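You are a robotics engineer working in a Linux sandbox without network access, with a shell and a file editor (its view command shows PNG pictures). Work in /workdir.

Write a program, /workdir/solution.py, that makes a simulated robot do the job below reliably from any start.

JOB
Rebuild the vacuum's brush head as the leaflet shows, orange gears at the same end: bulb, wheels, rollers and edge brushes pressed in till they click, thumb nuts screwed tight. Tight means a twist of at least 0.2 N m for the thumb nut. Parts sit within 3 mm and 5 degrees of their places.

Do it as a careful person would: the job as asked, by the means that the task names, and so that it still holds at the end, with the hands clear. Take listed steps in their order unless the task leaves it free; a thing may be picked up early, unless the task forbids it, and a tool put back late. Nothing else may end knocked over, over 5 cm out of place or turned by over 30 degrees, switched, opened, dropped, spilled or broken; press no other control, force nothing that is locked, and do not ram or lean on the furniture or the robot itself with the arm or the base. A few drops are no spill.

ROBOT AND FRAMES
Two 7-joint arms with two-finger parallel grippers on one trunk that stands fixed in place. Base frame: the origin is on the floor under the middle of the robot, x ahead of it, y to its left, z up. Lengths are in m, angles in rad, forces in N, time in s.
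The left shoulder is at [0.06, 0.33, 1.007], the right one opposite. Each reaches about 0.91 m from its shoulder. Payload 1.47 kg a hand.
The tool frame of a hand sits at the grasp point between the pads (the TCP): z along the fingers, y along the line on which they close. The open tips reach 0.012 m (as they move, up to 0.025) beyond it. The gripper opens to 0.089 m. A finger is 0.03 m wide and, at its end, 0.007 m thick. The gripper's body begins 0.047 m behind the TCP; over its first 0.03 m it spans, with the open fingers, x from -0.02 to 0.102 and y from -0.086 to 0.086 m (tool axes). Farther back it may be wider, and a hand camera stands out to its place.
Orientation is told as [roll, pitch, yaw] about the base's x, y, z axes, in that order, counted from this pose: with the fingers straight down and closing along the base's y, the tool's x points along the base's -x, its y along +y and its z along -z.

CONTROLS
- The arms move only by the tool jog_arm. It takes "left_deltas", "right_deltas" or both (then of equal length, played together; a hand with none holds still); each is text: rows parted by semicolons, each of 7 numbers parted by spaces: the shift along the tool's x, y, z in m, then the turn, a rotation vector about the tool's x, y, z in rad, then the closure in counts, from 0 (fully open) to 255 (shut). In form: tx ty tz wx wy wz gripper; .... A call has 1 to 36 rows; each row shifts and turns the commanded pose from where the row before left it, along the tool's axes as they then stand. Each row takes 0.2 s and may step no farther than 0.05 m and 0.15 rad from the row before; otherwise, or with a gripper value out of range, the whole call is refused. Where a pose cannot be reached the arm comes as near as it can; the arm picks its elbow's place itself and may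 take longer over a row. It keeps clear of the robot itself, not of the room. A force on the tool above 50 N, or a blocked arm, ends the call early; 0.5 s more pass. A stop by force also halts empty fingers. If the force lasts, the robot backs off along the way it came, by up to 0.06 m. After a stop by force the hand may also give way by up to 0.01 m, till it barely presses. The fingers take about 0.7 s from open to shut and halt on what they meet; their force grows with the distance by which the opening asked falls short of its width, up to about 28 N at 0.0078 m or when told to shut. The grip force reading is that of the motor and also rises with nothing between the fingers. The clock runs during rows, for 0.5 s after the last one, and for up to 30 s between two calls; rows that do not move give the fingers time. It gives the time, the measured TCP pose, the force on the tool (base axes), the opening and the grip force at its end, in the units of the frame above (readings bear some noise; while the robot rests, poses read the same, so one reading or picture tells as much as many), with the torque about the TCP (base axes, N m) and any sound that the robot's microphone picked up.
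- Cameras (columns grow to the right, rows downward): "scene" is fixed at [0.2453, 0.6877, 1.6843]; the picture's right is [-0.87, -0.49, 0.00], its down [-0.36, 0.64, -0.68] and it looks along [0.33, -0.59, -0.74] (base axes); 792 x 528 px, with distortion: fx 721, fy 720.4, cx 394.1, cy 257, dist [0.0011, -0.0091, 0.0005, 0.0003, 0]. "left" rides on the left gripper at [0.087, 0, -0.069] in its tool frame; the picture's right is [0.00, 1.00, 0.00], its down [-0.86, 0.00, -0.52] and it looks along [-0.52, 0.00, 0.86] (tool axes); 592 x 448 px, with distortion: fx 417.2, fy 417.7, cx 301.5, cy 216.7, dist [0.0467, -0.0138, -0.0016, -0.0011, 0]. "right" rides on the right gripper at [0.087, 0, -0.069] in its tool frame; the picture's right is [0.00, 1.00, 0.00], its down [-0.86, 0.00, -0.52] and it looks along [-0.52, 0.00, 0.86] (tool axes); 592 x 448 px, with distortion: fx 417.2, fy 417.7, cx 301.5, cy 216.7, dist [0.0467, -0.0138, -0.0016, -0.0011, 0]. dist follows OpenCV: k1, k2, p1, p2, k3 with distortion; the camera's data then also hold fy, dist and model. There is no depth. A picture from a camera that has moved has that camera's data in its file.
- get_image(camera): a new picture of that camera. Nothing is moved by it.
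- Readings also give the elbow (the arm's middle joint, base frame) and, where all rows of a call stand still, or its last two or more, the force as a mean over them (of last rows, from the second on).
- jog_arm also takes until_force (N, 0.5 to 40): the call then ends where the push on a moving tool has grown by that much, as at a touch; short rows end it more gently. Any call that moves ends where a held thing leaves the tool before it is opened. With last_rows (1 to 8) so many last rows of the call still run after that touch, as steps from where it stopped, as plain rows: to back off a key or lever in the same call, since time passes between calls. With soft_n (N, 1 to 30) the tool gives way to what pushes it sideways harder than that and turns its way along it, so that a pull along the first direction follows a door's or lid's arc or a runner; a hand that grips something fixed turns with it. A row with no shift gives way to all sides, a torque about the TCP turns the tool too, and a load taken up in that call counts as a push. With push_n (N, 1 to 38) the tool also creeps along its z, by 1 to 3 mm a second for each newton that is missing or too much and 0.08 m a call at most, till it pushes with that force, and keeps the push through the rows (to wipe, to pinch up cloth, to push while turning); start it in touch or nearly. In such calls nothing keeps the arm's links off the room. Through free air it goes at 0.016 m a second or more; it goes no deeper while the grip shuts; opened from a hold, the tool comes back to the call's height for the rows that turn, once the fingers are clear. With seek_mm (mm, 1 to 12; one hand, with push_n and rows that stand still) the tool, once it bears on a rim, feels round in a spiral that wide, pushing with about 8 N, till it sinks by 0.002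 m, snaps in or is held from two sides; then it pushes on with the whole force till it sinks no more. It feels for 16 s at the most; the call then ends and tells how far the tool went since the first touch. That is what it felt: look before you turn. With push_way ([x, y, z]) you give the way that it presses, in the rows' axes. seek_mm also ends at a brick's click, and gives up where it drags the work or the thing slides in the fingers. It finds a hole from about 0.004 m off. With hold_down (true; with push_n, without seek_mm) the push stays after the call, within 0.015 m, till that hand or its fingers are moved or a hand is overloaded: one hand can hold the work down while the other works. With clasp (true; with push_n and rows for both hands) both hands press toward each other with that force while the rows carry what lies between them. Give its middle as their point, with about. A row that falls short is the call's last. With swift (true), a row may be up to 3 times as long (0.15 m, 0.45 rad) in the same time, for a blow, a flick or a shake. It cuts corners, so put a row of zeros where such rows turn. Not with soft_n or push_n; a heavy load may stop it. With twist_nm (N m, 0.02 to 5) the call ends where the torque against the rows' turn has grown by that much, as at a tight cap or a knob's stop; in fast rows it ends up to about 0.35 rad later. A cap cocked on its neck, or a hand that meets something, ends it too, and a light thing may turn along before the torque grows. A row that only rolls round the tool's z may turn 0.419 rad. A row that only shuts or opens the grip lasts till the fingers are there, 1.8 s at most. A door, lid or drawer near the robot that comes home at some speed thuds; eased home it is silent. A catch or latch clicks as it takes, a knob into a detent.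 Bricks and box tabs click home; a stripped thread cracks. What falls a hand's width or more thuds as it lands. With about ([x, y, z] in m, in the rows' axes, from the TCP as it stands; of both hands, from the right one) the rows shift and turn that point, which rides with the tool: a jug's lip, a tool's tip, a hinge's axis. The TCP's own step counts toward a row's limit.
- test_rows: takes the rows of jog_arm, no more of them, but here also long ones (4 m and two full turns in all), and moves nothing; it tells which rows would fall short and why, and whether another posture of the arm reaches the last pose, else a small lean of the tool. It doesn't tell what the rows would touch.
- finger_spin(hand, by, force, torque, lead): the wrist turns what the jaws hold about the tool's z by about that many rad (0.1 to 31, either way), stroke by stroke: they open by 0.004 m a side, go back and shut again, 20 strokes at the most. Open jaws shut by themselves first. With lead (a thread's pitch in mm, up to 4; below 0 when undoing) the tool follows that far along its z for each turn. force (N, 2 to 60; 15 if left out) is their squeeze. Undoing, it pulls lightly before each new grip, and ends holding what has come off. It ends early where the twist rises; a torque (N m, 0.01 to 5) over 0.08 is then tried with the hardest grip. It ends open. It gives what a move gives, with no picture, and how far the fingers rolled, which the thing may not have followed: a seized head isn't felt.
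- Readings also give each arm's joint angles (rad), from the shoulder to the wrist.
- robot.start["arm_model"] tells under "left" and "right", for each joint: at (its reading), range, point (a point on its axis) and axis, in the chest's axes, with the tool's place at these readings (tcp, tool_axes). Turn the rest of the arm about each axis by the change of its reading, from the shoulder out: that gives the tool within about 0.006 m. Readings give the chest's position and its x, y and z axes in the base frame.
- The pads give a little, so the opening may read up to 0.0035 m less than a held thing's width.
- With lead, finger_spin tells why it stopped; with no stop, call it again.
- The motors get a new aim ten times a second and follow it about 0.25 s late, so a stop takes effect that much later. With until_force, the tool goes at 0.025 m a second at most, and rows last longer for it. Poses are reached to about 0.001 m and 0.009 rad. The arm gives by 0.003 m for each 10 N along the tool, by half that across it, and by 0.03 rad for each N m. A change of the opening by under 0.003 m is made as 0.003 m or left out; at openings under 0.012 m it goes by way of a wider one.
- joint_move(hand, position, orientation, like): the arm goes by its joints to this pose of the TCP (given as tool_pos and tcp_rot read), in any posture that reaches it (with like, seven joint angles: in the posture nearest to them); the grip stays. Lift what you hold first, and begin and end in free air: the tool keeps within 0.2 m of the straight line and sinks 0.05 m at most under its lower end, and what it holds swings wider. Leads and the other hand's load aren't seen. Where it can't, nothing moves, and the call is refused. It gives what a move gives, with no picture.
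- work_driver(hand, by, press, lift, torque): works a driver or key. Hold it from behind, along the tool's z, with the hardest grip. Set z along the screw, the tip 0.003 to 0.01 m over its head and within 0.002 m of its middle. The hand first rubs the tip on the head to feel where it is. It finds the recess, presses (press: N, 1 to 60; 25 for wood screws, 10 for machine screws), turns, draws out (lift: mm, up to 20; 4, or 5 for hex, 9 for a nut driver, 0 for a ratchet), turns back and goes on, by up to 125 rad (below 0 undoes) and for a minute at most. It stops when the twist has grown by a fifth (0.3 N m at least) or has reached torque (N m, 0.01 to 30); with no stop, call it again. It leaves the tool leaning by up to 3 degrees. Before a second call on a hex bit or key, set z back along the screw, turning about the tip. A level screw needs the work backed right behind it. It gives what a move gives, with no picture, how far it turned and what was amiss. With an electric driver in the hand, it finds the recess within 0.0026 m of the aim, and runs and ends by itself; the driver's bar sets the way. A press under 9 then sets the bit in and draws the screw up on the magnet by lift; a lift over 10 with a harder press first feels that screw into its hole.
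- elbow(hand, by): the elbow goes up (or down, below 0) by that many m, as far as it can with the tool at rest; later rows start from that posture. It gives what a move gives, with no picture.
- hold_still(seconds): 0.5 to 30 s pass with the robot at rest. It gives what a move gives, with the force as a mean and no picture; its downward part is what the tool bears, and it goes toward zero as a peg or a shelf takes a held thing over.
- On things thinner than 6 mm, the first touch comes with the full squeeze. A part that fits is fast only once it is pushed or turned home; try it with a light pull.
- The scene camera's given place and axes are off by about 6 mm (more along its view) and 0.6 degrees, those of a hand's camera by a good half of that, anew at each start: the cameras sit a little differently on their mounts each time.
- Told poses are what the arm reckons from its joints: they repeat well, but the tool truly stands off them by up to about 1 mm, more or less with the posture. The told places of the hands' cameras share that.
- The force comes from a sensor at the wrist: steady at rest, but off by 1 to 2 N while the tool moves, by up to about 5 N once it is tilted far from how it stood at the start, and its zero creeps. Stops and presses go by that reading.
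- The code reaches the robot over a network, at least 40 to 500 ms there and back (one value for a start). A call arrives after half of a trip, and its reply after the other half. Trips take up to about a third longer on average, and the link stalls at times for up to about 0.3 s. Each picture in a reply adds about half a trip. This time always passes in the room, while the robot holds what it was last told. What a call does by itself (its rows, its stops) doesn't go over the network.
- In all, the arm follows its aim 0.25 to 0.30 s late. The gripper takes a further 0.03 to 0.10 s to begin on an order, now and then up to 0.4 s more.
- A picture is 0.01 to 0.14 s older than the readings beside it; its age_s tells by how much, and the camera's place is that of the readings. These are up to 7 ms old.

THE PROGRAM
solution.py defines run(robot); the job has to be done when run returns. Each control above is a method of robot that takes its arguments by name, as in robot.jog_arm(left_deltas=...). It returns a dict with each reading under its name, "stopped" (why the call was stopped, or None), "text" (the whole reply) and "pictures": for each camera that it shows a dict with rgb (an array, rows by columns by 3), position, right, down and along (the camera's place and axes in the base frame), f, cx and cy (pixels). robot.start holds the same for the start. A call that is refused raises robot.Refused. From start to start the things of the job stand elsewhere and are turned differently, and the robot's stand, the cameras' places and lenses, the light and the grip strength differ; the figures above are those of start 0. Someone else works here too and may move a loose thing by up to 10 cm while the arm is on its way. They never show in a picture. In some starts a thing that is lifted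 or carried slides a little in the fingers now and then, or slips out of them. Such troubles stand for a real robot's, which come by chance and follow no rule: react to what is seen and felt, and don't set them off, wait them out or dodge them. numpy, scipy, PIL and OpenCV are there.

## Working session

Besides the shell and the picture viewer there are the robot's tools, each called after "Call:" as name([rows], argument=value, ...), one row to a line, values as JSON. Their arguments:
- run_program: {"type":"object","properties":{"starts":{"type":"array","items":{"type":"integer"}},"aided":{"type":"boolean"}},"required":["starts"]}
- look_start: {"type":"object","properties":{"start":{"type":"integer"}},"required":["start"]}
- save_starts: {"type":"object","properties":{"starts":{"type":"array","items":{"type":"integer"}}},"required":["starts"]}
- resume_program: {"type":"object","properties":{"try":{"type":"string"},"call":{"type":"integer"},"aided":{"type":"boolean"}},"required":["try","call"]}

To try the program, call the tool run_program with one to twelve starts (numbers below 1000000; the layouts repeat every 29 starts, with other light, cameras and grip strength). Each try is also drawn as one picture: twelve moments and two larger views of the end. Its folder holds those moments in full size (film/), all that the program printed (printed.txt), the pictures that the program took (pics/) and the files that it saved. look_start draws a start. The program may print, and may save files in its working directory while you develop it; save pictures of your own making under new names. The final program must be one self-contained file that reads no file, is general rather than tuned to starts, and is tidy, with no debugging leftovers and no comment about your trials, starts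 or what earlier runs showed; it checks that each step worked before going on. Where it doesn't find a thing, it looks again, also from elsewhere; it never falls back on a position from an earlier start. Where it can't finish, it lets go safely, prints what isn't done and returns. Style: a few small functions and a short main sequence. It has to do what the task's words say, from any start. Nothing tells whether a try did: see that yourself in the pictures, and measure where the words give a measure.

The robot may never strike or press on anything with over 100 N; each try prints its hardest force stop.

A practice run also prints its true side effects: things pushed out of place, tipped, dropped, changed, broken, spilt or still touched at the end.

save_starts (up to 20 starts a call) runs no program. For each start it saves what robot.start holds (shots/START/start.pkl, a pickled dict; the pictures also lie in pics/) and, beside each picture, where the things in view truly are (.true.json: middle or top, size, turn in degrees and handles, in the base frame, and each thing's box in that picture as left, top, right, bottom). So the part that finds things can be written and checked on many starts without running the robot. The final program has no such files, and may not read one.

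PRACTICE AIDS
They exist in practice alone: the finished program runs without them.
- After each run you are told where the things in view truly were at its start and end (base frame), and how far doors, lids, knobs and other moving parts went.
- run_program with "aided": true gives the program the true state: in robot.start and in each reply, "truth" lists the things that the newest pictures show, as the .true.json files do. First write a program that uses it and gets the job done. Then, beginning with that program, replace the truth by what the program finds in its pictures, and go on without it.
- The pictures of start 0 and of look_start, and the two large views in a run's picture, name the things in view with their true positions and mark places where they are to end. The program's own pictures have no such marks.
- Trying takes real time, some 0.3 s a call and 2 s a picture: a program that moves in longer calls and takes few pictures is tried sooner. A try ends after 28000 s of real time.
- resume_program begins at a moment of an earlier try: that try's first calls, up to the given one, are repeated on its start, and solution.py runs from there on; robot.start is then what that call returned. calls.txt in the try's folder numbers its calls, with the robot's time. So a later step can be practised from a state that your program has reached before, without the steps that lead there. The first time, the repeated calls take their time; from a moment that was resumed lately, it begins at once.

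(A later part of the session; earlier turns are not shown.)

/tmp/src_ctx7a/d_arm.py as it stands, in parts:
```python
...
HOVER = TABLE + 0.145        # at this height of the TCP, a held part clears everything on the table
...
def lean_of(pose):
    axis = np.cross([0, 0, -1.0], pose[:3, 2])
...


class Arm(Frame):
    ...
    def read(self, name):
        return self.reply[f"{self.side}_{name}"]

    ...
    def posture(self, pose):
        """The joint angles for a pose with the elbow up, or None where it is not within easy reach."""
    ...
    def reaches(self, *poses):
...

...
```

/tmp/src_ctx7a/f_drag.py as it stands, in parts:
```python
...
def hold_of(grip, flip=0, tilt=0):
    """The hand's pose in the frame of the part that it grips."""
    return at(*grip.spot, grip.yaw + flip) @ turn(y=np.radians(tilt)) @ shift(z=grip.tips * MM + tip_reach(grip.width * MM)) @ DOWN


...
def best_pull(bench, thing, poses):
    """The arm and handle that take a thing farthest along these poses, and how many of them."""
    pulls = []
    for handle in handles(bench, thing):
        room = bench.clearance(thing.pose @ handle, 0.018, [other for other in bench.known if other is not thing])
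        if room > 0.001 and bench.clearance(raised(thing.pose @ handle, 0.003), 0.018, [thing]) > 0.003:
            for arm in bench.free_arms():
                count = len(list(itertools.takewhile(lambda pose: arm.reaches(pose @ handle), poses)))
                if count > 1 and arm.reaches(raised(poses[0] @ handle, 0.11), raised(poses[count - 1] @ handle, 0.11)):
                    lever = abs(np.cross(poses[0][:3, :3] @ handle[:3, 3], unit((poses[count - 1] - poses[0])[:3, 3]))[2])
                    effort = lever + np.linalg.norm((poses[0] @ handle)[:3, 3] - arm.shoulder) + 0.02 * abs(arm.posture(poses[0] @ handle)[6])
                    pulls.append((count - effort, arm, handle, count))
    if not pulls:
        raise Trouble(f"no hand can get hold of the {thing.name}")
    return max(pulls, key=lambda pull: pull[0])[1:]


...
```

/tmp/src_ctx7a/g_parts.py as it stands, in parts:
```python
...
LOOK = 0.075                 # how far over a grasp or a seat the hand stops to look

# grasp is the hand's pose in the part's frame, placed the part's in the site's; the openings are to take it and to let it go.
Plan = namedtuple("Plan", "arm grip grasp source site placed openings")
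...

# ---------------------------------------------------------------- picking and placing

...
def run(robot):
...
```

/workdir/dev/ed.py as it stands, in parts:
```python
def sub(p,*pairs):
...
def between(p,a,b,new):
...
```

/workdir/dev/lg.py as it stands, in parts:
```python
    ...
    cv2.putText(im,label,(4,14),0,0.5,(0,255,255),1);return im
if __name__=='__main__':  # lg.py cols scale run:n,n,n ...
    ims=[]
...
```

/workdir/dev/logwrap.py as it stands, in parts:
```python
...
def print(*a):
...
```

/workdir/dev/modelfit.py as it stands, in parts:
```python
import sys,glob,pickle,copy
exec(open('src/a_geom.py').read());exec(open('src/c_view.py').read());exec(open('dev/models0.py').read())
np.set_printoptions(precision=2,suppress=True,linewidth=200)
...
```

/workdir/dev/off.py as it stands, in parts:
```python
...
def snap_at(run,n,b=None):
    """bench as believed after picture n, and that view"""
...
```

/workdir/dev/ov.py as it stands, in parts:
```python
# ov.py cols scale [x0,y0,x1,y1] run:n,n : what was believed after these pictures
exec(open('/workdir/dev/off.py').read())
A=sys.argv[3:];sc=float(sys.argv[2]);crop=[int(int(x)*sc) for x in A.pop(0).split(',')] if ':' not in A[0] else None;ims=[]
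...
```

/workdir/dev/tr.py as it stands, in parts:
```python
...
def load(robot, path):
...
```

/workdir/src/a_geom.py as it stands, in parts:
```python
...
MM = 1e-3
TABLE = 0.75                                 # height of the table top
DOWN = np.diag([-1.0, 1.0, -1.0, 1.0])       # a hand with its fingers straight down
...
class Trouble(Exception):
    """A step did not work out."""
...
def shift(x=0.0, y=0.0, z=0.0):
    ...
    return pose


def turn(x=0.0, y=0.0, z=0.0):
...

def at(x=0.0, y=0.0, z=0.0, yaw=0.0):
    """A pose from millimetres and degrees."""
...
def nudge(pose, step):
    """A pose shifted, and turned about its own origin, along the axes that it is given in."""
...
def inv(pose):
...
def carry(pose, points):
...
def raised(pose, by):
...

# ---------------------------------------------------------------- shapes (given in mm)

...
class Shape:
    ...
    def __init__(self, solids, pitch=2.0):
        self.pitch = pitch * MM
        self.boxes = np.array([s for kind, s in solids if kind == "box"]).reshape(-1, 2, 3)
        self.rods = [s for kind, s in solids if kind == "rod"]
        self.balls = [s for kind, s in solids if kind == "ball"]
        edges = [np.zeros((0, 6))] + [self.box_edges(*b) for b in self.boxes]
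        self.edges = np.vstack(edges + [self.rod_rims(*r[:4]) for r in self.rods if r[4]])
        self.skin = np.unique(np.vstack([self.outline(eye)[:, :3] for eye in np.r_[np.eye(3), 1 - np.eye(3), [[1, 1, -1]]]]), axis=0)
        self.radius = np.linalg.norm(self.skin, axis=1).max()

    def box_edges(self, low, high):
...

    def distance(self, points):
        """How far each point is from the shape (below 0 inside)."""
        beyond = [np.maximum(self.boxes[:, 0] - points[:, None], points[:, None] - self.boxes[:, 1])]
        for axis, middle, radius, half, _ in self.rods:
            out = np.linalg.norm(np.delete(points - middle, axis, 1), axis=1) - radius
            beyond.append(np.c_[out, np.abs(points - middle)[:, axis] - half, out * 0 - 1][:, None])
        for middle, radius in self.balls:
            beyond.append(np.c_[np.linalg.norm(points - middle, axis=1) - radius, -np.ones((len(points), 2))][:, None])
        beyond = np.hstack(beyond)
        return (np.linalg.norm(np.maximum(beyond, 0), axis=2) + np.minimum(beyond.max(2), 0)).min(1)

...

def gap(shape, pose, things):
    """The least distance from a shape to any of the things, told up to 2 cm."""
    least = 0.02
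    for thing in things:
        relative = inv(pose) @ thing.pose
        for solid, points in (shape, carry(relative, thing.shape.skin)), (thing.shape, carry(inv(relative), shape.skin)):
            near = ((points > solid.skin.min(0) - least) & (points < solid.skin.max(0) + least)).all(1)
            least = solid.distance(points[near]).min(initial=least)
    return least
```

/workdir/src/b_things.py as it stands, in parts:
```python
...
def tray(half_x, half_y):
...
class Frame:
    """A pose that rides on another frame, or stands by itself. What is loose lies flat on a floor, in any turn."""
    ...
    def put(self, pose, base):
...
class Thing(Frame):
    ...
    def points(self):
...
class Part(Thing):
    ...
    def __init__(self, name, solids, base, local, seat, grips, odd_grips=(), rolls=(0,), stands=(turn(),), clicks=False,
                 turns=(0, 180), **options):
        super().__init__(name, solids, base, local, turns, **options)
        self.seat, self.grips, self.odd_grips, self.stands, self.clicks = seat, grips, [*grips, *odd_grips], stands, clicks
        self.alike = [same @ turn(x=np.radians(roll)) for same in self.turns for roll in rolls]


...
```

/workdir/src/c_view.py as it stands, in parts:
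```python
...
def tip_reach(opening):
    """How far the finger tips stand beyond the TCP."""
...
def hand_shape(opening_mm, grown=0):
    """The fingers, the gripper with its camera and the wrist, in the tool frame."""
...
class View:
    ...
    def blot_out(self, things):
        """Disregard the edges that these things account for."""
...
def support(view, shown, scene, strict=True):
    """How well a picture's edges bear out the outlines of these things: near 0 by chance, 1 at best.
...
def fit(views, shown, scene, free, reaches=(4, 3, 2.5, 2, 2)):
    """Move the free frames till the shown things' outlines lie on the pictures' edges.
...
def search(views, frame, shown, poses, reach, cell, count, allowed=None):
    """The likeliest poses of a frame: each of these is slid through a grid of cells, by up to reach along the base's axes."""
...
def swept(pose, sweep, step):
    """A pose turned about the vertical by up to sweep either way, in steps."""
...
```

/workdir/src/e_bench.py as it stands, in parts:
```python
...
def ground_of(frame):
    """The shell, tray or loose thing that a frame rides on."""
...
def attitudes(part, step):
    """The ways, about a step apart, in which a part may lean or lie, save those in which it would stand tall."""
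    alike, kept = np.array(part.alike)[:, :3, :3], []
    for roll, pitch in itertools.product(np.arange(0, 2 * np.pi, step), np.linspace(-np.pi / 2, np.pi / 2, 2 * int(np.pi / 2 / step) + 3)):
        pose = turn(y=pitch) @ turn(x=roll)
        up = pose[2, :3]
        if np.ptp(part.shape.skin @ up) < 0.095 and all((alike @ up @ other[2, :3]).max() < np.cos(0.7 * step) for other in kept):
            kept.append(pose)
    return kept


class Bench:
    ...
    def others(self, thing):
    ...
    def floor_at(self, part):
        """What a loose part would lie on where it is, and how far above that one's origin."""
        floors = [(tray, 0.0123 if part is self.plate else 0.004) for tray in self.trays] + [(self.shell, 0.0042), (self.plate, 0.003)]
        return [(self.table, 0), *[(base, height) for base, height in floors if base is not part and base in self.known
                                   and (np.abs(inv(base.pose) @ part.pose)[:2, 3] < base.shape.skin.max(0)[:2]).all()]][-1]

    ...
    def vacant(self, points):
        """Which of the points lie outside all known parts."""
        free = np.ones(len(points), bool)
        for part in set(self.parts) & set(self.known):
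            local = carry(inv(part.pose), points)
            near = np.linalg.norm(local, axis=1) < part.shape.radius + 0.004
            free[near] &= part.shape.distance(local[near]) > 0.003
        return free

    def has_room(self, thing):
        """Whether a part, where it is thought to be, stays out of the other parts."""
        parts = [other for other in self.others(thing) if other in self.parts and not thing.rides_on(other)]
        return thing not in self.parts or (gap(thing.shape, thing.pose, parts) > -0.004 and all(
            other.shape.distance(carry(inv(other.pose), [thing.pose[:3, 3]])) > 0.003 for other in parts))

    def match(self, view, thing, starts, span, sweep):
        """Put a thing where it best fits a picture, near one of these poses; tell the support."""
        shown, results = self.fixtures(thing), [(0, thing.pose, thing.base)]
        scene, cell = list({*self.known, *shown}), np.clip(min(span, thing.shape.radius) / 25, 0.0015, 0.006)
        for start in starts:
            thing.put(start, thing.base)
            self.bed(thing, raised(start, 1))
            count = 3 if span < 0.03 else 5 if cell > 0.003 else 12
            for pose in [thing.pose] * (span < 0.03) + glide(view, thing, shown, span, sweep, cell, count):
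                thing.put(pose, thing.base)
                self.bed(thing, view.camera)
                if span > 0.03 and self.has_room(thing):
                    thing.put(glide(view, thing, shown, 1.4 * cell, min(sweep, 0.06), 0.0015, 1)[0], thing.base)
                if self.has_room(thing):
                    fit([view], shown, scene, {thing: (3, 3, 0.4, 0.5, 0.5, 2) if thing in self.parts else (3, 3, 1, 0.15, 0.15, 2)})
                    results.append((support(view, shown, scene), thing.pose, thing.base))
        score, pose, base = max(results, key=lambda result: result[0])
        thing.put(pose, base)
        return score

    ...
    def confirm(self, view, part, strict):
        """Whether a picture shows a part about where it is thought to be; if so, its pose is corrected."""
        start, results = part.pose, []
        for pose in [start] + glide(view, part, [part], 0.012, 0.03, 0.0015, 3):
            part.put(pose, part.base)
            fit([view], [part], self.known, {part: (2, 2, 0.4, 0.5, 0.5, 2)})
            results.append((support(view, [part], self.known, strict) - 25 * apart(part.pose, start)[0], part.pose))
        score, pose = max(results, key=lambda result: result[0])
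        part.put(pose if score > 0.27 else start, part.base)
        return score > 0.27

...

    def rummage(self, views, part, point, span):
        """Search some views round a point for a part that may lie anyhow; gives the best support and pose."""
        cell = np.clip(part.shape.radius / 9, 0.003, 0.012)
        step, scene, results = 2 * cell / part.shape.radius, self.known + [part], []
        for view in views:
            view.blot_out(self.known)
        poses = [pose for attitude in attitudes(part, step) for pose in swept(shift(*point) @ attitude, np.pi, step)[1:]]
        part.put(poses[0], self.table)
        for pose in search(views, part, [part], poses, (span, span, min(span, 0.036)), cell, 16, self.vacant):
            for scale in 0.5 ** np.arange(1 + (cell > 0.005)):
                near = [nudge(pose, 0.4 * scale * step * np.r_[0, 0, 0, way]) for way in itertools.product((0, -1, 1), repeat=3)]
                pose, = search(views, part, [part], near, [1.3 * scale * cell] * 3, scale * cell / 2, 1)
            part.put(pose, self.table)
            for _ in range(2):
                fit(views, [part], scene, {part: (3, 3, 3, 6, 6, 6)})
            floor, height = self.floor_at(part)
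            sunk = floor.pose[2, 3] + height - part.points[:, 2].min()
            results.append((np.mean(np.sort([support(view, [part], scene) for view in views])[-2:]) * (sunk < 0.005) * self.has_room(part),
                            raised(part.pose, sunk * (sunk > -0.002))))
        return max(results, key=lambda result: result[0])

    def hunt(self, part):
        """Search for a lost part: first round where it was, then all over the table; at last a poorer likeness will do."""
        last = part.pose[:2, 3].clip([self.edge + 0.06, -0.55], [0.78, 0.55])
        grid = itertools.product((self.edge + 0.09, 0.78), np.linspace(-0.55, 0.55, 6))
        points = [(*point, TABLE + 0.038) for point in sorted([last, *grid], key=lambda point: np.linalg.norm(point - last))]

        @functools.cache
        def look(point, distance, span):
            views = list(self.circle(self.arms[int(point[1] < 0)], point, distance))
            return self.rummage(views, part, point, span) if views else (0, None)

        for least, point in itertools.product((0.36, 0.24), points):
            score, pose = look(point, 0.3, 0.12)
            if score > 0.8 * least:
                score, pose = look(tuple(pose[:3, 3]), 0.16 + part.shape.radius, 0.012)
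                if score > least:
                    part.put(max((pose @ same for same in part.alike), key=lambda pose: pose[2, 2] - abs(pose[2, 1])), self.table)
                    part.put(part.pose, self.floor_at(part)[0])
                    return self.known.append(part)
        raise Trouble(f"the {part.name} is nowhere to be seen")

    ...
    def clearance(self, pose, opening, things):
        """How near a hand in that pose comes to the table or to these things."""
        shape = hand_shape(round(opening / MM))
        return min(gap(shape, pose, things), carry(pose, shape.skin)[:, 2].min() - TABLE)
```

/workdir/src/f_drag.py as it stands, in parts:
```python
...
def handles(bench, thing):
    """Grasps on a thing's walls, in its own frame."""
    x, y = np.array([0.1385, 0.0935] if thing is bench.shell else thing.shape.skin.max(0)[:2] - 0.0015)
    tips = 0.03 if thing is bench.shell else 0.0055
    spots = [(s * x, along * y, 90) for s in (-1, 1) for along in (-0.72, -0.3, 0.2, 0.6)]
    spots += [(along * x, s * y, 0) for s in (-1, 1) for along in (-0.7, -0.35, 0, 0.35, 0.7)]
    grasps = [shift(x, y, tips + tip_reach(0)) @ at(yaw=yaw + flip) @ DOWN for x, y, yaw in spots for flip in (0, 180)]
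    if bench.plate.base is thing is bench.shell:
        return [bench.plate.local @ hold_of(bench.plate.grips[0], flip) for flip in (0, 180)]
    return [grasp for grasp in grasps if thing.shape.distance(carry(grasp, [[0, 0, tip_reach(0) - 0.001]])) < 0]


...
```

View /workdir/view/a.png

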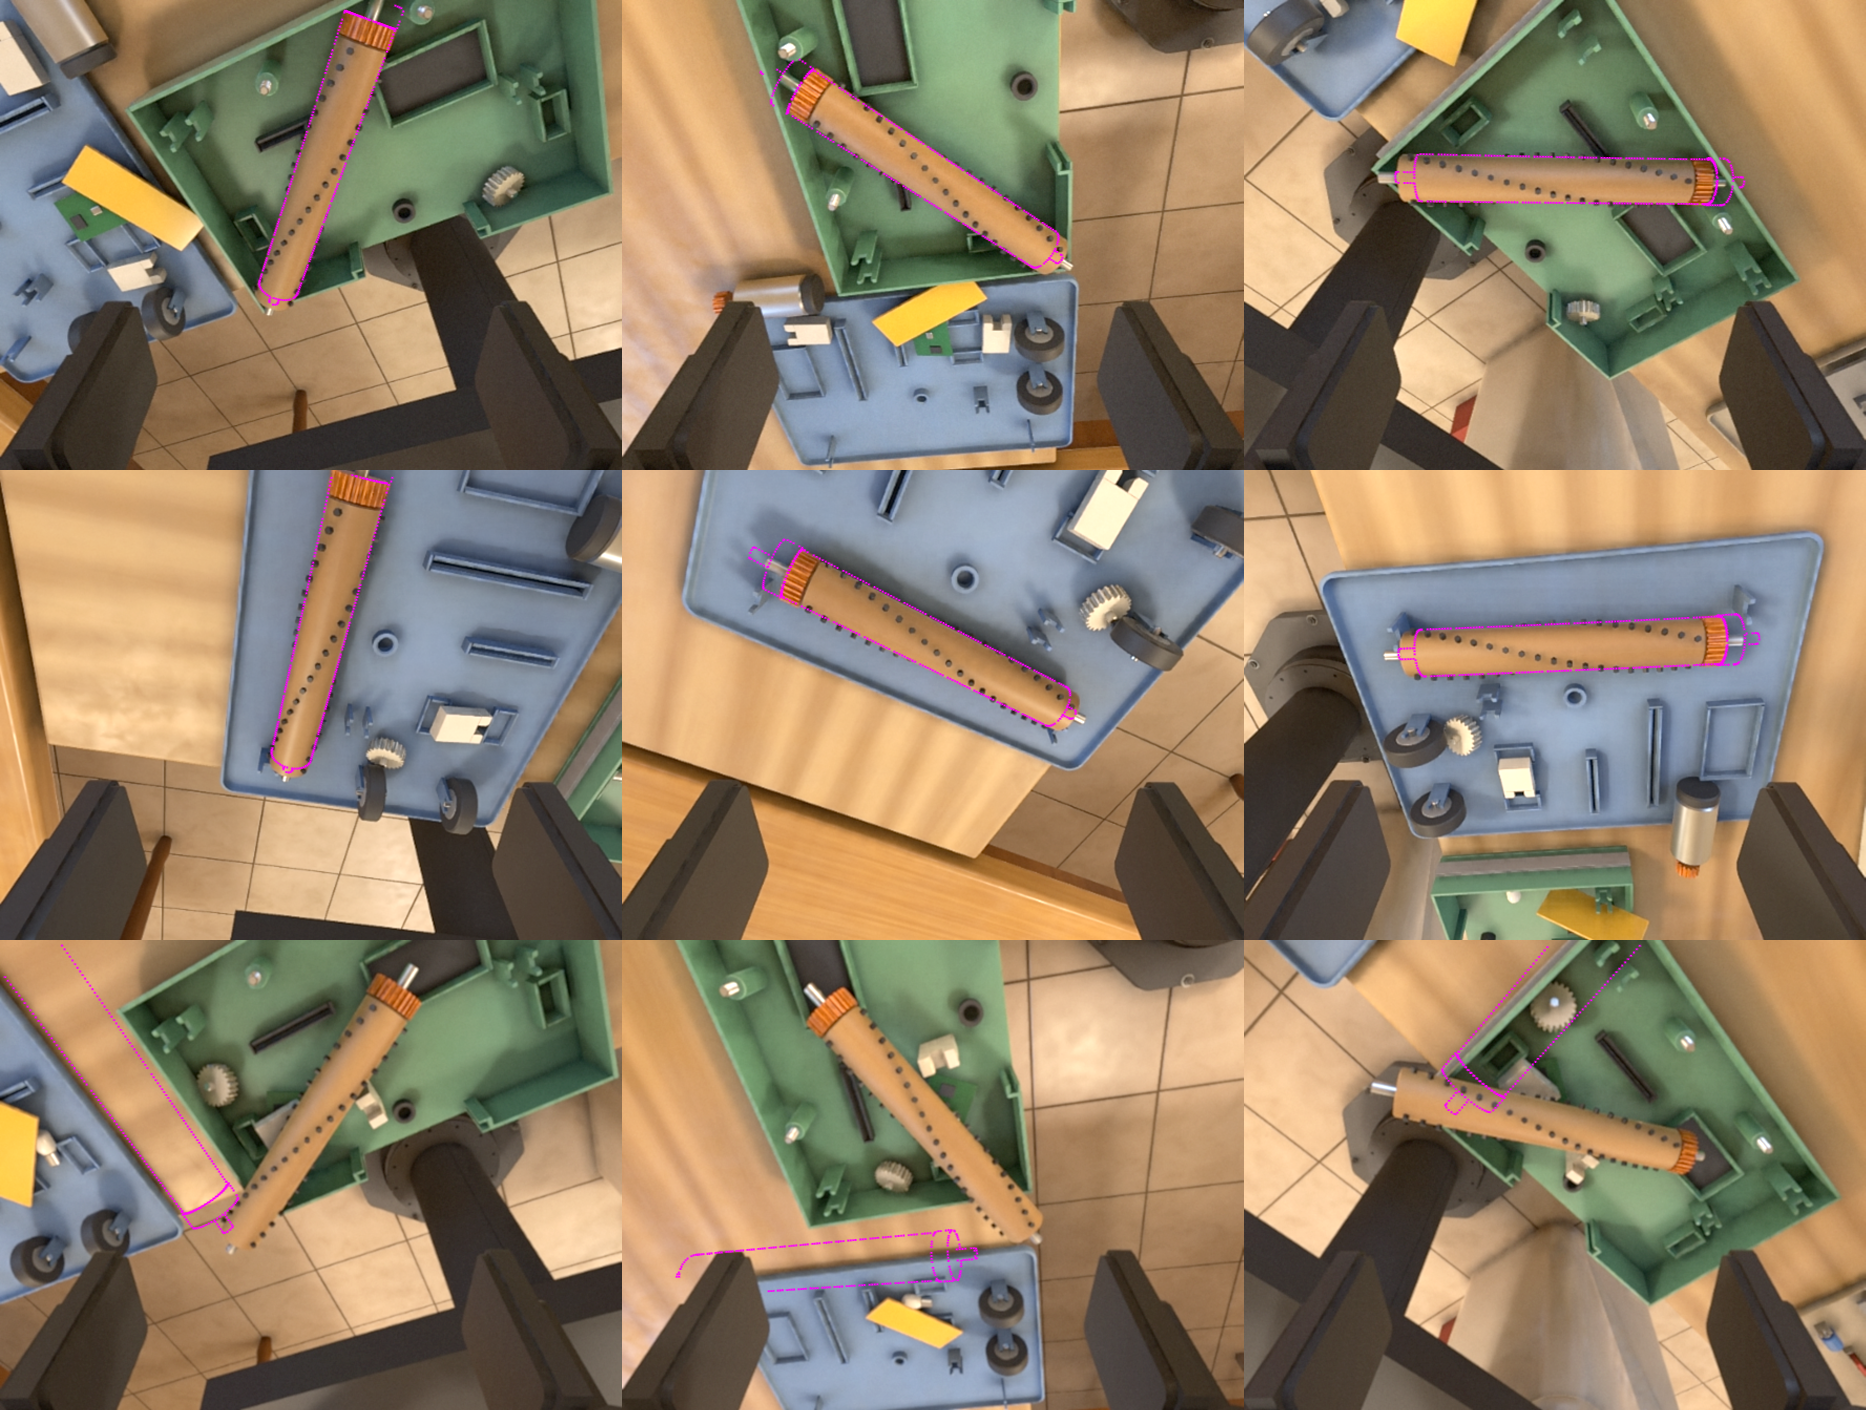

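```bash
cd /workdir; export OMP_NUM_THREADS=1; python3 - <<'E'
exec(open('dev/ed.py').read())
between('src/e_bench.py','    def rummage(','    def hunt(','''    def try_pose(self, views, part, pose):
        """Fit a lost part to some views, beginning at that pose; gives the support and the fitted pose."""
        scene = self.known + [part]
        part.put(pose, self.table)
        for _ in range(2):
            fit(views, [part], scene, {part: (3, 3, 3, 6, 6, 6)})
        floor, height = self.floor_at(part)
        sunk = floor.pose[2, 3] + height - part.points[:, 2].min()
        score = np.mean(np.sort([support(view, [part], scene) for view in views])[-2:])
        return score * (sunk < 0.005) * self.has_room(part), raised(part.pose, sunk * (sunk > -0.002))

    def rummage(self, views, part, point, span):
        """Search some views round a point for a part that may lie anyhow; gives the best support and pose."""
        cell = np.clip(part.shape.radius / 9, 0.003, 0.012)
        step, results = 2 * cell / part.shape.radius, [(0, shift(*point))]
        for view in views:
            view.blot_out(self.known)
        poses = [pose for attitude in attitudes(part, step) for pose in swept(shift(*point) @ attitude, np.pi, step)[1:]]
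        for pose in search(views, part, [part], poses, (span, span, min(span, 0.036)), cell, 16, self.vacant):
            for scale in 0.5 ** np.arange(1 + (cell > 0.005)):
                near = [nudge(pose, 0.4 * scale * step * np.r_[0, 0, 0, way]) for way in itertools.product((0, -1, 1), repeat=3)]
                pose, = search(views, part, [part], near, [1.3 * scale * cell] * 3, scale * cell / 2, 1)
            results.append(self.try_pose(views, part, pose))
        pose = best(results)[1]
        return best(results + [self.try_pose(views, part, pose @ at(x, yaw=yaw)) for x in (-11, -6, 0, 6, 11) for yaw in (0, 180)])

''')
sub('src/e_bench.py',("score, pose, base = max(results, key=lambda result: result[0])","score, pose, base = best(results)"),
("score, pose = max(results, key=lambda result: result[0])","score, pose = best(results)"))
sub('src/f_drag.py',("max(pulls, key=lambda pull: pull[0])[1:]","best(pulls)[1:]"),
("""    return at(*grip.spot, grip.yaw + flip) @ turn(y=np.radians(tilt)) @ shift(z=grip.tips * MM + tip_reach(grip.width * MM)) @ DOWN""",
"""    closing = (at(yaw=90), turn(), turn(x=np.pi / 2))[grip.axis] @ at(yaw=flip)
    return at(*grip.spot) @ closing @ turn(y=np.radians(tilt)) @ shift(z=grip.tips * MM + tip_reach(grip.width * MM)) @ DOWN"""))
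sub('src/a_geom.py',('''# ---------------------------------------------------------------- shapes''','''def best(results):
    """The result with the highest score, which is the first item of each."""
    return max(results, key=lambda result: result[0], default=None)


# ---------------------------------------------------------------- shapes'''))
between('src/g_parts.py','# grasp is the hand','# ---------------------------------------------------------------- picking','''SEAT_TILTS = 0, 10, -10, 20, -20, 30, 40, -30, -40
ANY_TILT = sorted(range(-180, 180, 10), key=abs)

# grasp is the hand's pose in the part's frame, placed the part's in the site's; the openings are to take it and to let it go.
Plan = namedtuple("Plan", "arm grip grasp source site placed openings")
Body = namedtuple("Body", "shape pose")


def in_air(site):
    return site.pose[2, 3] > HOVER


def best_stance(bench, arm, part, site, hold, width, turns, obstacles=()):
    """Of these turns of a part, the best for a hand that holds it at a site: its merit, the turn and the opening."""
    stances, outward = [], (site.pose - ground_of(site).pose)[:3, 3] * [1, 1, 0]
    bodies = [*bench.others(part), *obstacles, Body(part.shape, site.pose)]
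    hands = [(site.pose @ same @ hold, same) for same in turns]
    for awkward, hand, same in sorted([(1.2 * np.linalg.norm(lean_of(hand)) + 3 * abs(hand[2, 1]), hand, same) for hand, same in hands
                                       if hand[2, 2] < (0.1 if in_air(site) else -0.4)], key=lambda option: option[0]):
        if stances and best(stances)[0] > 0.3 - awkward:
            break
        angles = arm.posture(hand)
        if angles is not None and arm.reaches(raised(hand, max(LOOK, HOVER - hand[2, 3]))):
            for margin in 0.008, 0.004, 0.0025:
                room = bench.clearance(hand, width + 2 * margin, bodies)
                if room > 0.001:
                    cramp = 200 * (0.004 - min(room, margin, 0.004)) - 10 * margin
                    strain = 0.05 * abs(angles[6]) + max(0.9 - angles[3], 0) + 3 * max(0.6 - abs(angles[5]), 0)
                    stances.append((-awkward - cramp - strain - 1.5 * outward @ hand[:3, 0], same, width + 2 * margin))
                    if room >= 0.0039:
                        break
    return best(stances)


def plan_moves(bench, part, source, sites, grips, tilts, arms, obstacles=()):
    """The ways to take a part from a source to one of the sites, the best first."""
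    plans = []
    for tilt in tilts if sites else ():
        for arm, grip, flip in itertools.product(arms, grips, [0] if len(part.turns) > 1 and grips is part.grips else [0, 180]):
            hold = hold_of(grip, flip, tilt)
            take = best_stance(bench, arm, part, source, hold, grip.width * MM, part.alike, obstacles)
            for site in sites if take else []:
                give = best_stance(bench, arm, part, site, hold, grip.width * MM, part.turns)
                if give:
                    plan = Plan(arm, grip, take[1] @ hold, source, site, give[1] @ inv(take[1]), (take[2], give[2]))
                    plans.append((take[0] + give[0] - 0.3 * (part.grips + [grip]).index(grip), plan))
        if plans and best(plans)[0] > -1:
            break
    return [plan for _, plan in sorted(plans, key=lambda plan: -plan[0])]


def spare_sites(bench, part, attitudes):
    """Free places on the table or a tray, a few for each arm, where a part may be set down in these attitudes."""
    clutter = KDTree(np.vstack([other.points[:, :2] for other in bench.others(part)]))
    ys = [tray.pose[1, 3] for tray in bench.trays]
    grid = np.array(list(itertools.product(np.arange(bench.edge + 0.045, 0.75, 0.01), np.arange(min(ys) - 0.1, max(ys) + 0.1, 0.01))))
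    spots, sites = [], []
    for arm in bench.arms:
        far = np.linalg.norm(grid - arm.shoulder[:2], axis=1)
        merits = np.minimum(clutter.query(grid)[0], 0.06) - 0.05 * far - (far > 0.685)
        for spot in grid[np.argsort(-merits)[:(merits > -0.015).sum()]]:
            probe = Frame(local=shift(*spot, TABLE))
            if bench.floor_at(probe)[0] not in (bench.shell, bench.plate) and all(np.linalg.norm(spot - other) > 0.08 for other, *_ in spots):
                spots.append((spot, *bench.floor_at(probe)))
                if len(spots) % 2 == 0:
                    break
    for (spot, floor, height), attitude in itertools.product(spots, attitudes):
        pose = shift(*spot, floor.pose[2, 3] + height - carry(attitude, part.shape.skin)[:, 2].min()) @ attitude
        if clutter.query(carry(pose, part.shape.skin)[:, :2])[0].min() > 0.008:
            sites.append(Frame(floor, inv(floor.pose) @ pose, loose=True))
    return sites


def relay(bench, part, first):
    """How the other hand takes a part that the first one holds out to it, and brings it to its seat."""
    source = Frame(bench.table, first.site.local @ first.placed)
    giver = Body(hand_shape(round(first.grip.width) + 4), source.pose @ first.grasp)
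    takers = [arm for arm in bench.arms if arm is not first.arm]
    return plan_moves(bench, part, source, [part.seat], part.grips[:1], SEAT_TILTS[:5], takers, [giver])


def moves(bench, part):
    """Ways on for a part: to its seat; else upright to a free place, or to the other hand; else to a free place as it lies."""
    source, yaws = Frame(part.base, part.local, part.loose), [at(yaw=yaw) for yaw in range(0, 360, 45)]

    def to(sites):
        return plan_moves(bench, part, source, sites, part.odd_grips, ANY_TILT, bench.arms)

    yield from plan_moves(bench, part, source, [part.seat], part.grips, SEAT_TILTS, bench.arms)
    if part.stands:
        yield from to(spare_sites(bench, part, [yaw @ stand for yaw in yaws for stand in part.stands]))
    else:
        meetings = [Frame(bench.table, shift(bench.edge + 0.08, 0, 0.2) @ yaw) for yaw in yaws]
        yield from (plan for plan in to(meetings)[:40] if relay(bench, part, plan))
    lying = turn(z=np.pi - np.arctan2(*part.pose[1::-1, 2])) @ shift(*-part.pose[:3, 3]) @ part.pose
    yield from to(spare_sites(bench, part, [at(yaw=yaw) @ lying for yaw in (0, 45, -45)]))


def next_move(bench, part):
    for plan in moves(bench, part):
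        return plan
    raise Trouble(f"no hand can take the {part.name} to its place")


''')
E
cat > /tmp/p1.py <<'E'
# planner on the hunted drops, following each plan to the seat
exec(open('/workdir/dev/off.py').read())
D=pickle.load(open('/workdir/dev/drops.pkl','rb'));o={}
for r in '121','137': o.update(pickle.load(open(f'/tmp/h1_{r}.pkl','rb')))
def lean(P): return round(np.degrees(np.linalg.norm(lean_of(P))))
def tell(b,part,p):
    kind='SEAT' if p.site is part.seat else 'AIR' if in_air(p.site) else ('STAND' if p.site.pose[2,2]>.9 else 'LAY')+str(np.round(p.site.pose[:2,3],2))
    return '%s %s %s%s lean %d>%d open %d'%(kind,p.arm.side[0],'XYZ'[p.grip.axis],p.grip[1:],lean(p.source.pose@p.grasp),lean(p.site.pose@p.placed@p.grasp),p.openings[0]*1e3-p.grip.width)
def chain(b,part):
    out=[]
    for _ in range(4):
        t0=time.time()
        try: p=next_move(b,part)
        except Trouble: out.append('NONE %.0fs'%(time.time()-t0));break
        out.append(tell(b,part,p)+' %.0fs'%(time.time()-t0))
        if in_air(p.site): out.append(tell(b,part,relay(b,part,p)[0]));break
        if p.site is part.seat: break
        pose=p.site.pose@p.placed
        if p.site.pose[2,2]>.9: pose=shift(*pose[:3,3])@turn(*-lean_of(p.site.pose@DOWN))@shift(*-pose[:3,3])@pose
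        part.put(max((pose@s for s in part.alike),key=lambda q:q[2,2]-abs(q[2,1])),p.site.base)
    return ' | '.join(out)
if __name__=='__main__':
  for i in ([int(x) for x in sys.argv[2:]] or range(int(sys.argv[1]),38,2)):
    if o[i][0]<0.25 or i in (0,20): continue
    d=D[i];b,v=snap_at(d['run'],d['pics'][-1]);part=b.parts[d['k']];part.loose=False
    for q in b.parts[:d['k']]:
        if q not in b.known: b.known.append(q)
        q.put(q.seat.pose,q.seat.base);q.loose=False
    part.put(max((o[i][1]@s for s in part.alike),key=lambda q:q[2,2]-abs(q[2,1])),b.table);part.put(part.pose,b.floor_at(part)[0])
    hit=gap(part.shape,part.pose,b.parts[:d['k']])<-0.001
    print(i,part.name,getattr(part.base,'name','table'),'edge %.2f'%b.edge,'(overlap)'*hit,chain(b,part),flush=True)
E
(python3 /tmp/p1.py 0 > /tmp/o0 2>&1 & python3 /tmp/p1.py 1 > /tmp/o1 2>&1; wait); cat /tmp/o0 /tmp/o1 | sort -n
```

```text
                                                                           ~~~~~~~~~~~^~~~
                                                                           ~~~~~~~~~~~^~~~
    print(i,part.name,getattr(part.base,'name','table'),'edge %.2f'%b.edge,'(overlap)'*hit,chain(b,part),flush=True)
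    print(i,part.name,getattr(part.base,'name','table'),'edge %.2f'%b.edge,'(overlap)'*hit,chain(b,part),flush=True)
  File "/tmp/p1.py", line 31, in <module>
  File "/tmp/p1.py", line 31, in <module>
Traceback (most recent call last):
Traceback (most recent call last):
TypeError: can't multiply sequence by non-int of type 'numpy.bool'
TypeError: can't multiply sequence by non-int of type 'numpy.bool'
```

```bash
cd /workdir; export OMP_NUM_THREADS=1; sed -i "s/'(overlap)'\*hit/'(overlap)'*int(hit)/" /tmp/p1.py; (python3 /tmp/p1.py 0 > /tmp/o0 2>&1 & python3 /tmp/p1.py 1 > /tmp/o1 2>&1; wait); cat /tmp/o0 /tmp/o1 | sort -n
```

```text
Still running in the background as job /tmp/bash_jobs.1000/3a91d3666f53 (pid 6613).
```

```bash
cat /tmp/o0 /tmp/o1 | sort -n
```

```text
1 thumb nut sole plate edge 0.48  SEAT r Y(26, -4.5, (0, 0, 0)) lean 0>0 open 16 3s
2 front roller table edge 0.48  NONE 145s
4 squeegee sole plate edge 0.48  AIR r Z(21, -0.9, (42, 0, 0)) lean 13>90 open 16 27s | SEAT l Y(4, 1.5, (0, 0, 0)) lean 0>0 open 16
5 edge brush table edge 0.48  NONE 27s
6 circuit board drive tray edge 0.48  AIR l X(60, -1.5, (0, 0, -8)) lean 0>80 open 8 6s | SEAT r Y(6, -5, (0, 0, 0)) lean 0>0 open 16
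8 idler gear shell edge 0.48  NONE 296s
10 bearing block drive tray edge 0.48  STAND[ 0.69 -0.16] l X(12.2, 11.8, (0, 0, 0)) lean 30>60 open 16 47s | SEAT r Y(26.2, 0, (0, 0, 0)) lean 0>0 open 16 0s
11 motor table edge 0.48  SEAT l Y(36.2, -6.5, (0, 0, 0)) lean 5>0 open 16 1s
12 lens drive tray edge 0.48  NONE 26s
13 brush roll shell edge 0.48 (overlap) SEAT l Y(34.5, -11, (0, 0, 0)) lean 32>0 open 16 8s
15 rear wheel shell edge 0.48 (overlap) NONE 117s
17 circuit board shell edge 0.48  NONE 9s
19 idler gear drive tray edge 0.48  SEAT l Y(30, -3, (0, 0, 0)) lean 37>30 open 16 13s
21 motor drive tray edge 0.48  STAND[ 0.52 -0.15] l Y(36.2, -4, (18, 0, 0)) lean 12>0 open 8 5s | SEAT l Y(36.2, -6.5, (0, 0, 0)) lean 0>0 open 16 0s
23 brush roll drive tray edge 0.48  SEAT l Y(34.5, -11, (0, 0, 0)) lean 1>0 open 16 0s
25 rear wheel shell edge 0.48  SEAT l X(13.6, 8, (0, 0, 0)) lean 6>0 open 16 0s
27 circuit board shell edge 0.48  NONE 13s
29 idler gear shell edge 0.48  STAND[ 0.53 -0.15] l X(10.4, 4, (0, 0, 0)) lean 8>0 open 15 173s | SEAT r Y(30, -3, (0, 0, 0)) lean 0>0 open 16 1s
```

```bash
cd /workdir; export OMP_NUM_THREADS=1; kill -- -$(cat /tmp/bash_jobs.1000/3a91d3666f53/pid); cat > /tmp/p2.py <<'E'
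import sys;sys.argv=['x'];__name__='m'
exec(open('/tmp/p1.py').read())
import cProfile,pstats
d=D[19];b,v=snap_at(d['run'],d['pics'][-1]);part=b.parts[d['k']];part.loose=False
part.put(max((o[19][1]@s for s in part.alike),key=lambda q:q[2,2]-abs(q[2,1])),b.table);part.put(part.pose,b.floor_at(part)[0])
cProfile.run('print(chain(b,part))','/tmp/prof');pstats.Stats('/tmp/prof').sort_stats('cumtime').print_stats(16)
print(len(hand_shape(40).skin),len(hand_shape(40).boxes),len(b.shell.shape.skin),len(b.shell.shape.boxes))
E
python3 /tmp/p2.py | cut -c1-150
```

```text
SEAT l Y(30, -3, (0, 0, 0)) lean 37>30 open 16 16s
Mon Dec 28 16:50:35 2026    /tmp/prof

         4840101 function calls (4792561 primitive calls) in 16.047 seconds

   Ordered by: cumulative time
   List reduced from 199 to 16 due to restriction <16>

   ncalls  tottime  percall  cumtime  percall filename:lineno(function)
        1    0.000    0.000   16.047   16.047 {built-in method builtins.exec}
        1    0.000    0.000   16.047   16.047 <string>:1(<module>)
        1    0.000    0.000   16.047   16.047 <string>:9(chain)
        1    0.000    0.000   16.047   16.047 /workdir/src/g_parts.py:105(next_move)
        2    0.000    0.000   16.047    8.023 /workdir/src/g_parts.py:88(moves)
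        1    0.002    0.002   16.046   16.046 /workdir/src/g_parts.py:41(plan_moves)
       40    0.018    0.000   16.033    0.401 /workdir/src/g_parts.py:19(best_stance)
      536    0.010    0.000   11.673    0.022 /workdir/src/e_bench.py:291(clearance)
      536    1.000    0.002   11.512    0.021 /workdir/src/a_geom.py:211(gap)
    20368    1.820    0.000    6.036    0.000 /workdir/src/a_geom.py:173(distance)
   201386    4.667    0.000    4.667    0.000 {method 'reduce' of 'numpy.ufunc' objects}
      476    0.929    0.002    4.264    0.009 /workdir/src/d_arm.py:54(posture)
    49263    0.049    0.000    2.274    0.000 {method 'max' of 'numpy.ndarray' objects}
    61640    0.052    0.000    1.267    0.000 {method 'min' of 'numpy.ndarray' objects}


1664 16 4860 47
```

```bash
cd /workdir; export OMP_NUM_THREADS=1; python3 - <<'E'
exec(open('dev/ed.py').read())
between('src/a_geom.py','def gap(',None,'''def gap(shape, pose, things, enough=0.0):
    """The least distance from a shape to any of the things, told up to 12 mm, and no further down than enough."""
    least = 0.012
    for thing in things:
        relative = inv(pose) @ thing.pose
        if least < enough or not shape.near(relative[None, :3, 3], thing.shape.radius + least).any():
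            continue
        for solid, points in (shape, carry(relative, thing.shape.skin)), (thing.shape, carry(inv(relative), shape.skin)):
            near = points[solid.near(points, least)]
            least = min(solid.distance(near).min(), least) if len(near) else least
    return least
''')
sub('src/a_geom.py',("""        self.radius = np.linalg.norm(self.skin, axis=1).max()
""","""        self.radius, self.low, self.high = np.linalg.norm(self.skin, axis=1).max(), self.skin.min(0), self.skin.max(0)
"""),
('''    def distance(self, points):''','''    def near(self, points, margin):
        """Which of the points lie within a margin of the shape's bounds."""
        return ((points > self.low - margin) & (points < self.high + margin)).all(1)

    def distance(self, points):'''))
sub('src/e_bench.py',("base.shape.skin.max(0)[:2]","base.shape.high[:2]"),
("near = np.linalg.norm(local, axis=1) < part.shape.radius + 0.004","near = part.shape.near(local, 0.003)"),
("gap(thing.shape, thing.pose, parts) > -0.004","gap(thing.shape, thing.pose, parts, -0.004) > -0.004"),
("""        return min(gap(shape, pose, things), carry(pose, shape.skin)[:, 2].min() - TABLE)""",
"""        height = carry(pose, shape.skin)[:, 2].min() - TABLE
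        return height if height < 0 else min(gap(shape, pose, things), height)"""))
sub('src/f_drag.py',("thing.shape.skin.max(0)[:2]","thing.shape.high[:2]"))
between('src/g_parts.py','def best_stance(','def spare_sites(','''def hands_at(part, site, hold):
    """For each turn that leaves a part the same, how awkward a hold is at a site, and the hand's pose; the handiest first."""
    hands = [(site.pose @ same @ hold, same) for same in part.alike]
    return sorted([(1.2 * np.linalg.norm(lean_of(hand)) + 2 * abs(hand[2, 1]), hand, same) for hand, same in hands
                   if hand[2, 2] < (0.1 if in_air(site) else -0.4)], key=lambda option: option[0])


def best_stance(bench, arm, part, site, hold, width, obstacles=()):
    """The best way for a hand to hold a part at a site: its merit, the part's turn and the opening."""
    stances, outward = [], (site.pose - ground_of(site).pose)[:3, 3] * [1, 1, 0]
    bodies = [Body(part.shape, site.pose), *obstacles, *bench.others(part)]
    for awkward, hand, same in hands_at(part, site, hold):
        if stances and best(stances)[0] > 0.3 - awkward:
            break
        for margin in 0.008, 0.004, 0.0025:
            room = bench.clearance(raised(hand, 0.002), width + 2 * margin, bodies)
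            if room > 0.001:
                angles = arm.posture(hand)
                if angles is None or not arm.reaches(raised(hand, max(LOOK, HOVER - hand[2, 3]))):
                    break
                cramp = 200 * (0.004 - min(room, margin, 0.004)) - 10 * margin
                strain = 0.05 * abs(angles[6]) + max(0.9 - angles[3], 0) + 3 * max(0.6 - abs(angles[5]), 0)
                stances.append((-awkward - cramp - strain - 1.5 * outward @ hand[:3, 0], same, width + 2 * margin))
                if room > 0.0039:
                    break
    return best(stances)


def holds_between(part, source, site, grips, tilts):
    """The different holds that might serve at both ends of a move, each with the most merit that it can have; the best first."""
    seen, holds = np.zeros((0, 4, 4)), []
    for grip, tilt, flip in itertools.product(grips, tilts, (0, 180)):
        hold = hold_of(grip, flip, tilt)
        if not (np.abs(seen - hold) < 0.001).all((1, 2)).any():
            seen, ends = np.r_[seen, part.alike @ hold], [hands_at(part, end, hold) for end in (source, site)]
            if all(ends):
                holds.append((-0.3 * (part.grips + [grip]).index(grip) - ends[0][0][0] - ends[1][0][0], grip, hold))
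    return sorted(holds, key=lambda hold: -hold[0])


def plan_move(bench, part, source, sites, grips, tilts, arms, obstacles=()):
    """The best way to take a part from a source to one of the sites, if there is any."""
    chosen = -np.inf, None
    for (most, grip, hold), arm in itertools.product(holds_between(part, source, sites[0], grips, tilts) if sites else [], arms):
        if chosen[0] > most + 0.1:
            break
        take = best_stance(bench, arm, part, source, hold, grip.width * MM, obstacles)
        for site in sites if take else []:
            give = best_stance(bench, arm, part, site, hold, grip.width * MM)
            if give:
                merit = take[0] + give[0] - 0.3 * (part.grips + [grip]).index(grip)
                plan = Plan(arm, grip, take[1] @ hold, source, site, give[1] @ inv(take[1]), (take[2], give[2]))
                if merit > chosen[0] and (not in_air(site) or relay(bench, part, plan)):
                    chosen = merit + 0.5 * (site is not part.seat), plan
    return chosen[1]


''')
between('src/g_parts.py','def relay(','# ---------------------------------------------------------------- picking','''def relay(bench, part, first):
    """How the other hand takes a part that the first one holds out to it, and brings it to its seat."""
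    source = Frame(bench.table, first.site.local @ first.placed)
    giver = Body(hand_shape(round(first.grip.width) + 4), source.pose @ first.grasp)
    takers = [arm for arm in bench.arms if arm is not first.arm]
    return plan_move(bench, part, source, [part.seat], part.grips[:1], SEAT_TILTS[:5], takers, [giver])


def next_move(bench, part):
    """Take a part to its seat; or else upright to a free place or to the other hand; or else to a free place as it lies."""
    source, yaws = Frame(part.base, part.local, part.loose), [at(yaw=yaw) for yaw in range(0, 360, 45)]
    lying = turn(z=np.pi - np.arctan2(*part.pose[1::-1, 2])) @ shift(*-part.pose[:3, 3]) @ part.pose
    meetings = [Frame(bench.table, shift(bench.edge + 0.08, 0, 0.2) @ yaw) for yaw in yaws]

    def to(sites):
        return plan_move(bench, part, source, sites, part.odd_grips, ANY_TILT, bench.arms)

    plan = (plan_move(bench, part, source, [part.seat], part.grips, SEAT_TILTS, bench.arms)
            or to(spare_sites(bench, part, [yaw @ stand for yaw in yaws for stand in part.stands]) if part.stands else meetings)
            or to(spare_sites(bench, part, [yaw @ lying for yaw in (yaws[0], yaws[1], yaws[-1])])))
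    if not plan:
        raise Trouble(f"no hand can take the {part.name} to its place")
    return plan


''')
sub('src/b_things.py',("self.alike = [same @ turn(x=np.radians(roll)) for same in self.turns for roll in rolls]","self.alike = np.array([same @ turn(x=np.radians(roll)) for same in self.turns for roll in rolls])"))
sub('src/e_bench.py',("np.array(part.alike)[:, :3, :3]","part.alike[:, :3, :3]"),("max((pose @ same for same in part.alike), key","max(pose @ part.alike, key"))
E
sed -i 's/relay(b,part,p)\[0\]/relay(b,part,p)/; s/    hit=gap.*/    hit=gap(part.shape,part.pose,b.parts[:d["k"]])<-0.001\n    if hit: b.known=[q for q in b.known if q not in b.parts or gap(part.shape,part.pose,[q])>-0.001]/' /tmp/p1.py
(timeout 570 python3 /tmp/p1.py 0 > /tmp/o0 2>&1 & timeout 570 python3 /tmp/p1.py 1 > /tmp/o1 2>&1; wait); cat /tmp/o0 /tmp/o1 | sort -n
```

```text
1 thumb nut sole plate edge 0.48  SEAT r Y(26, -4.5, (0, 0, 0)) lean 0>0 open 16 1s
2 front roller table edge 0.48  NONE 5s
4 squeegee sole plate edge 0.48  AIR r Z(21, -0.9, (42, 0, 0)) lean 13>90 open 16 1s | SEAT l Y(4, 1.5, (0, 0, 0)) lean 0>0 open 16
5 edge brush table edge 0.48  NONE 2s
6 circuit board drive tray edge 0.48  AIR l X(60, -1.5, (0, 0, -8)) lean 0>80 open 8 1s | SEAT r Y(6, -5, (0, 0, 0)) lean 0>0 open 16
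8 idler gear shell edge 0.48  NONE 13s
10 bearing block drive tray edge 0.48  STAND[ 0.53 -0.15] l X(12.2, 11.8, (0, 0, 0)) lean 60>30 open 16 1s | SEAT l Y(26.2, 0, (0, 0, 0)) lean 0>0 open 16 0s
11 motor table edge 0.48  SEAT l Y(36.2, -6.5, (0, 0, 0)) lean 5>0 open 16 0s
12 lens drive tray edge 0.48  LAY[ 0.53 -0.15] l Z(40, -0.5, (40, 0, 0)) lean 30>30 open 16 5s | LAY[ 0.53 -0.15] r Z(40, -0.5, (40, 0, 0)) lean 20>20 open 16 25s | LAY[ 0.53 -0.15] r Z(40, -0.5, (40, 0, 0)) lean 20>20 open 16 25s | LAY[ 0.53 -0.15] r Z(40, -0.5, (40, 0, 0)) lean 20>20 open 16 25s
13 brush roll shell edge 0.48 (overlap) SEAT l Y(34.5, -11, (0, 0, 0)) lean 9>0 open 16 1s
14 rear wheel shell edge 0.48 (overlap) NONE 11s
15 rear wheel shell edge 0.48 (overlap) STAND[ 0.53 -0.15] l Y(44.8, -4, (0, 0, 0)) lean 41>30 open 16 9s | SEAT l X(13.6, 8, (0, 0, 0)) lean 0>0 open 16 0s
16 sole plate sole tray edge 0.48 (overlap) NONE 0s
17 circuit board shell edge 0.48  NONE 4s
19 idler gear drive tray edge 0.48  SEAT l Y(30, -3, (0, 0, 0)) lean 37>30 open 16 2s
21 motor drive tray edge 0.48  STAND[ 0.52 -0.15] l Y(36.2, -4, (18, 0, 0)) lean 12>0 open 8 6s | SEAT r Y(36.2, -6.5, (0, 0, 0)) lean 0>0 open 16 0s
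23 brush roll drive tray edge 0.48  SEAT l Y(34.5, -11, (0, 0, 0)) lean 1>0 open 16 1s
25 rear wheel shell edge 0.48  SEAT l X(13.6, 8, (0, 0, 0)) lean 6>0 open 16 0s
27 circuit board shell edge 0.48  NONE 4s
29 idler gear shell edge 0.48  STAND[ 0.53 -0.15] l X(10.4, 4, (0, 0, 0)) lean 8>0 open 15 8s | SEAT l Y(30, -3, (0, 0, 0)) lean 0>0 open 16 1s
31 bearing block shell edge 0.48  LAY[ 0.53 -0.15] l Y(26.2, 0, (0, 0, 0)) lean 2>2 open 16 1s | LAY[ 0.53 -0.15] l Y(26.2, 0, (0, 0, 0)) lean 2>2 open 16 1s | LAY[ 0.53 -0.15] l Y(26.2, 0, (0, 0, 0)) lean 2>2 open 16 1s | LAY[ 0.53 -0.15] l Y(26.2, 0, (0, 0, 0)) lean 2>2 open 16 1s
33 lens drive tray edge 0.48  LAY[0.72 0.22] l Z(40, -0.5, (40, 0, 0)) lean 9>9 open 16 30s | LAY[0.72 0.22] l Z(40, -0.5, (40, 0, 0)) lean 9>9 open 16 22s | LAY[0.72 0.22] l Z(40, -0.5, (40, 0, 0)) lean 9>9 open 16 22s | LAY[0.72 0.22] l Z(40, -0.5, (40, 0, 0)) lean 9>9 open 16 23s
35 rear wheel table edge 0.48  SEAT l X(13.6, 8, (0, 0, 0)) lean 1>0 open 16 0s
37 sole plate shell edge 0.48  SEAT l Y(11.2, 1.5, (0, 3, 3)) lean 7>0 open 16 0s
```

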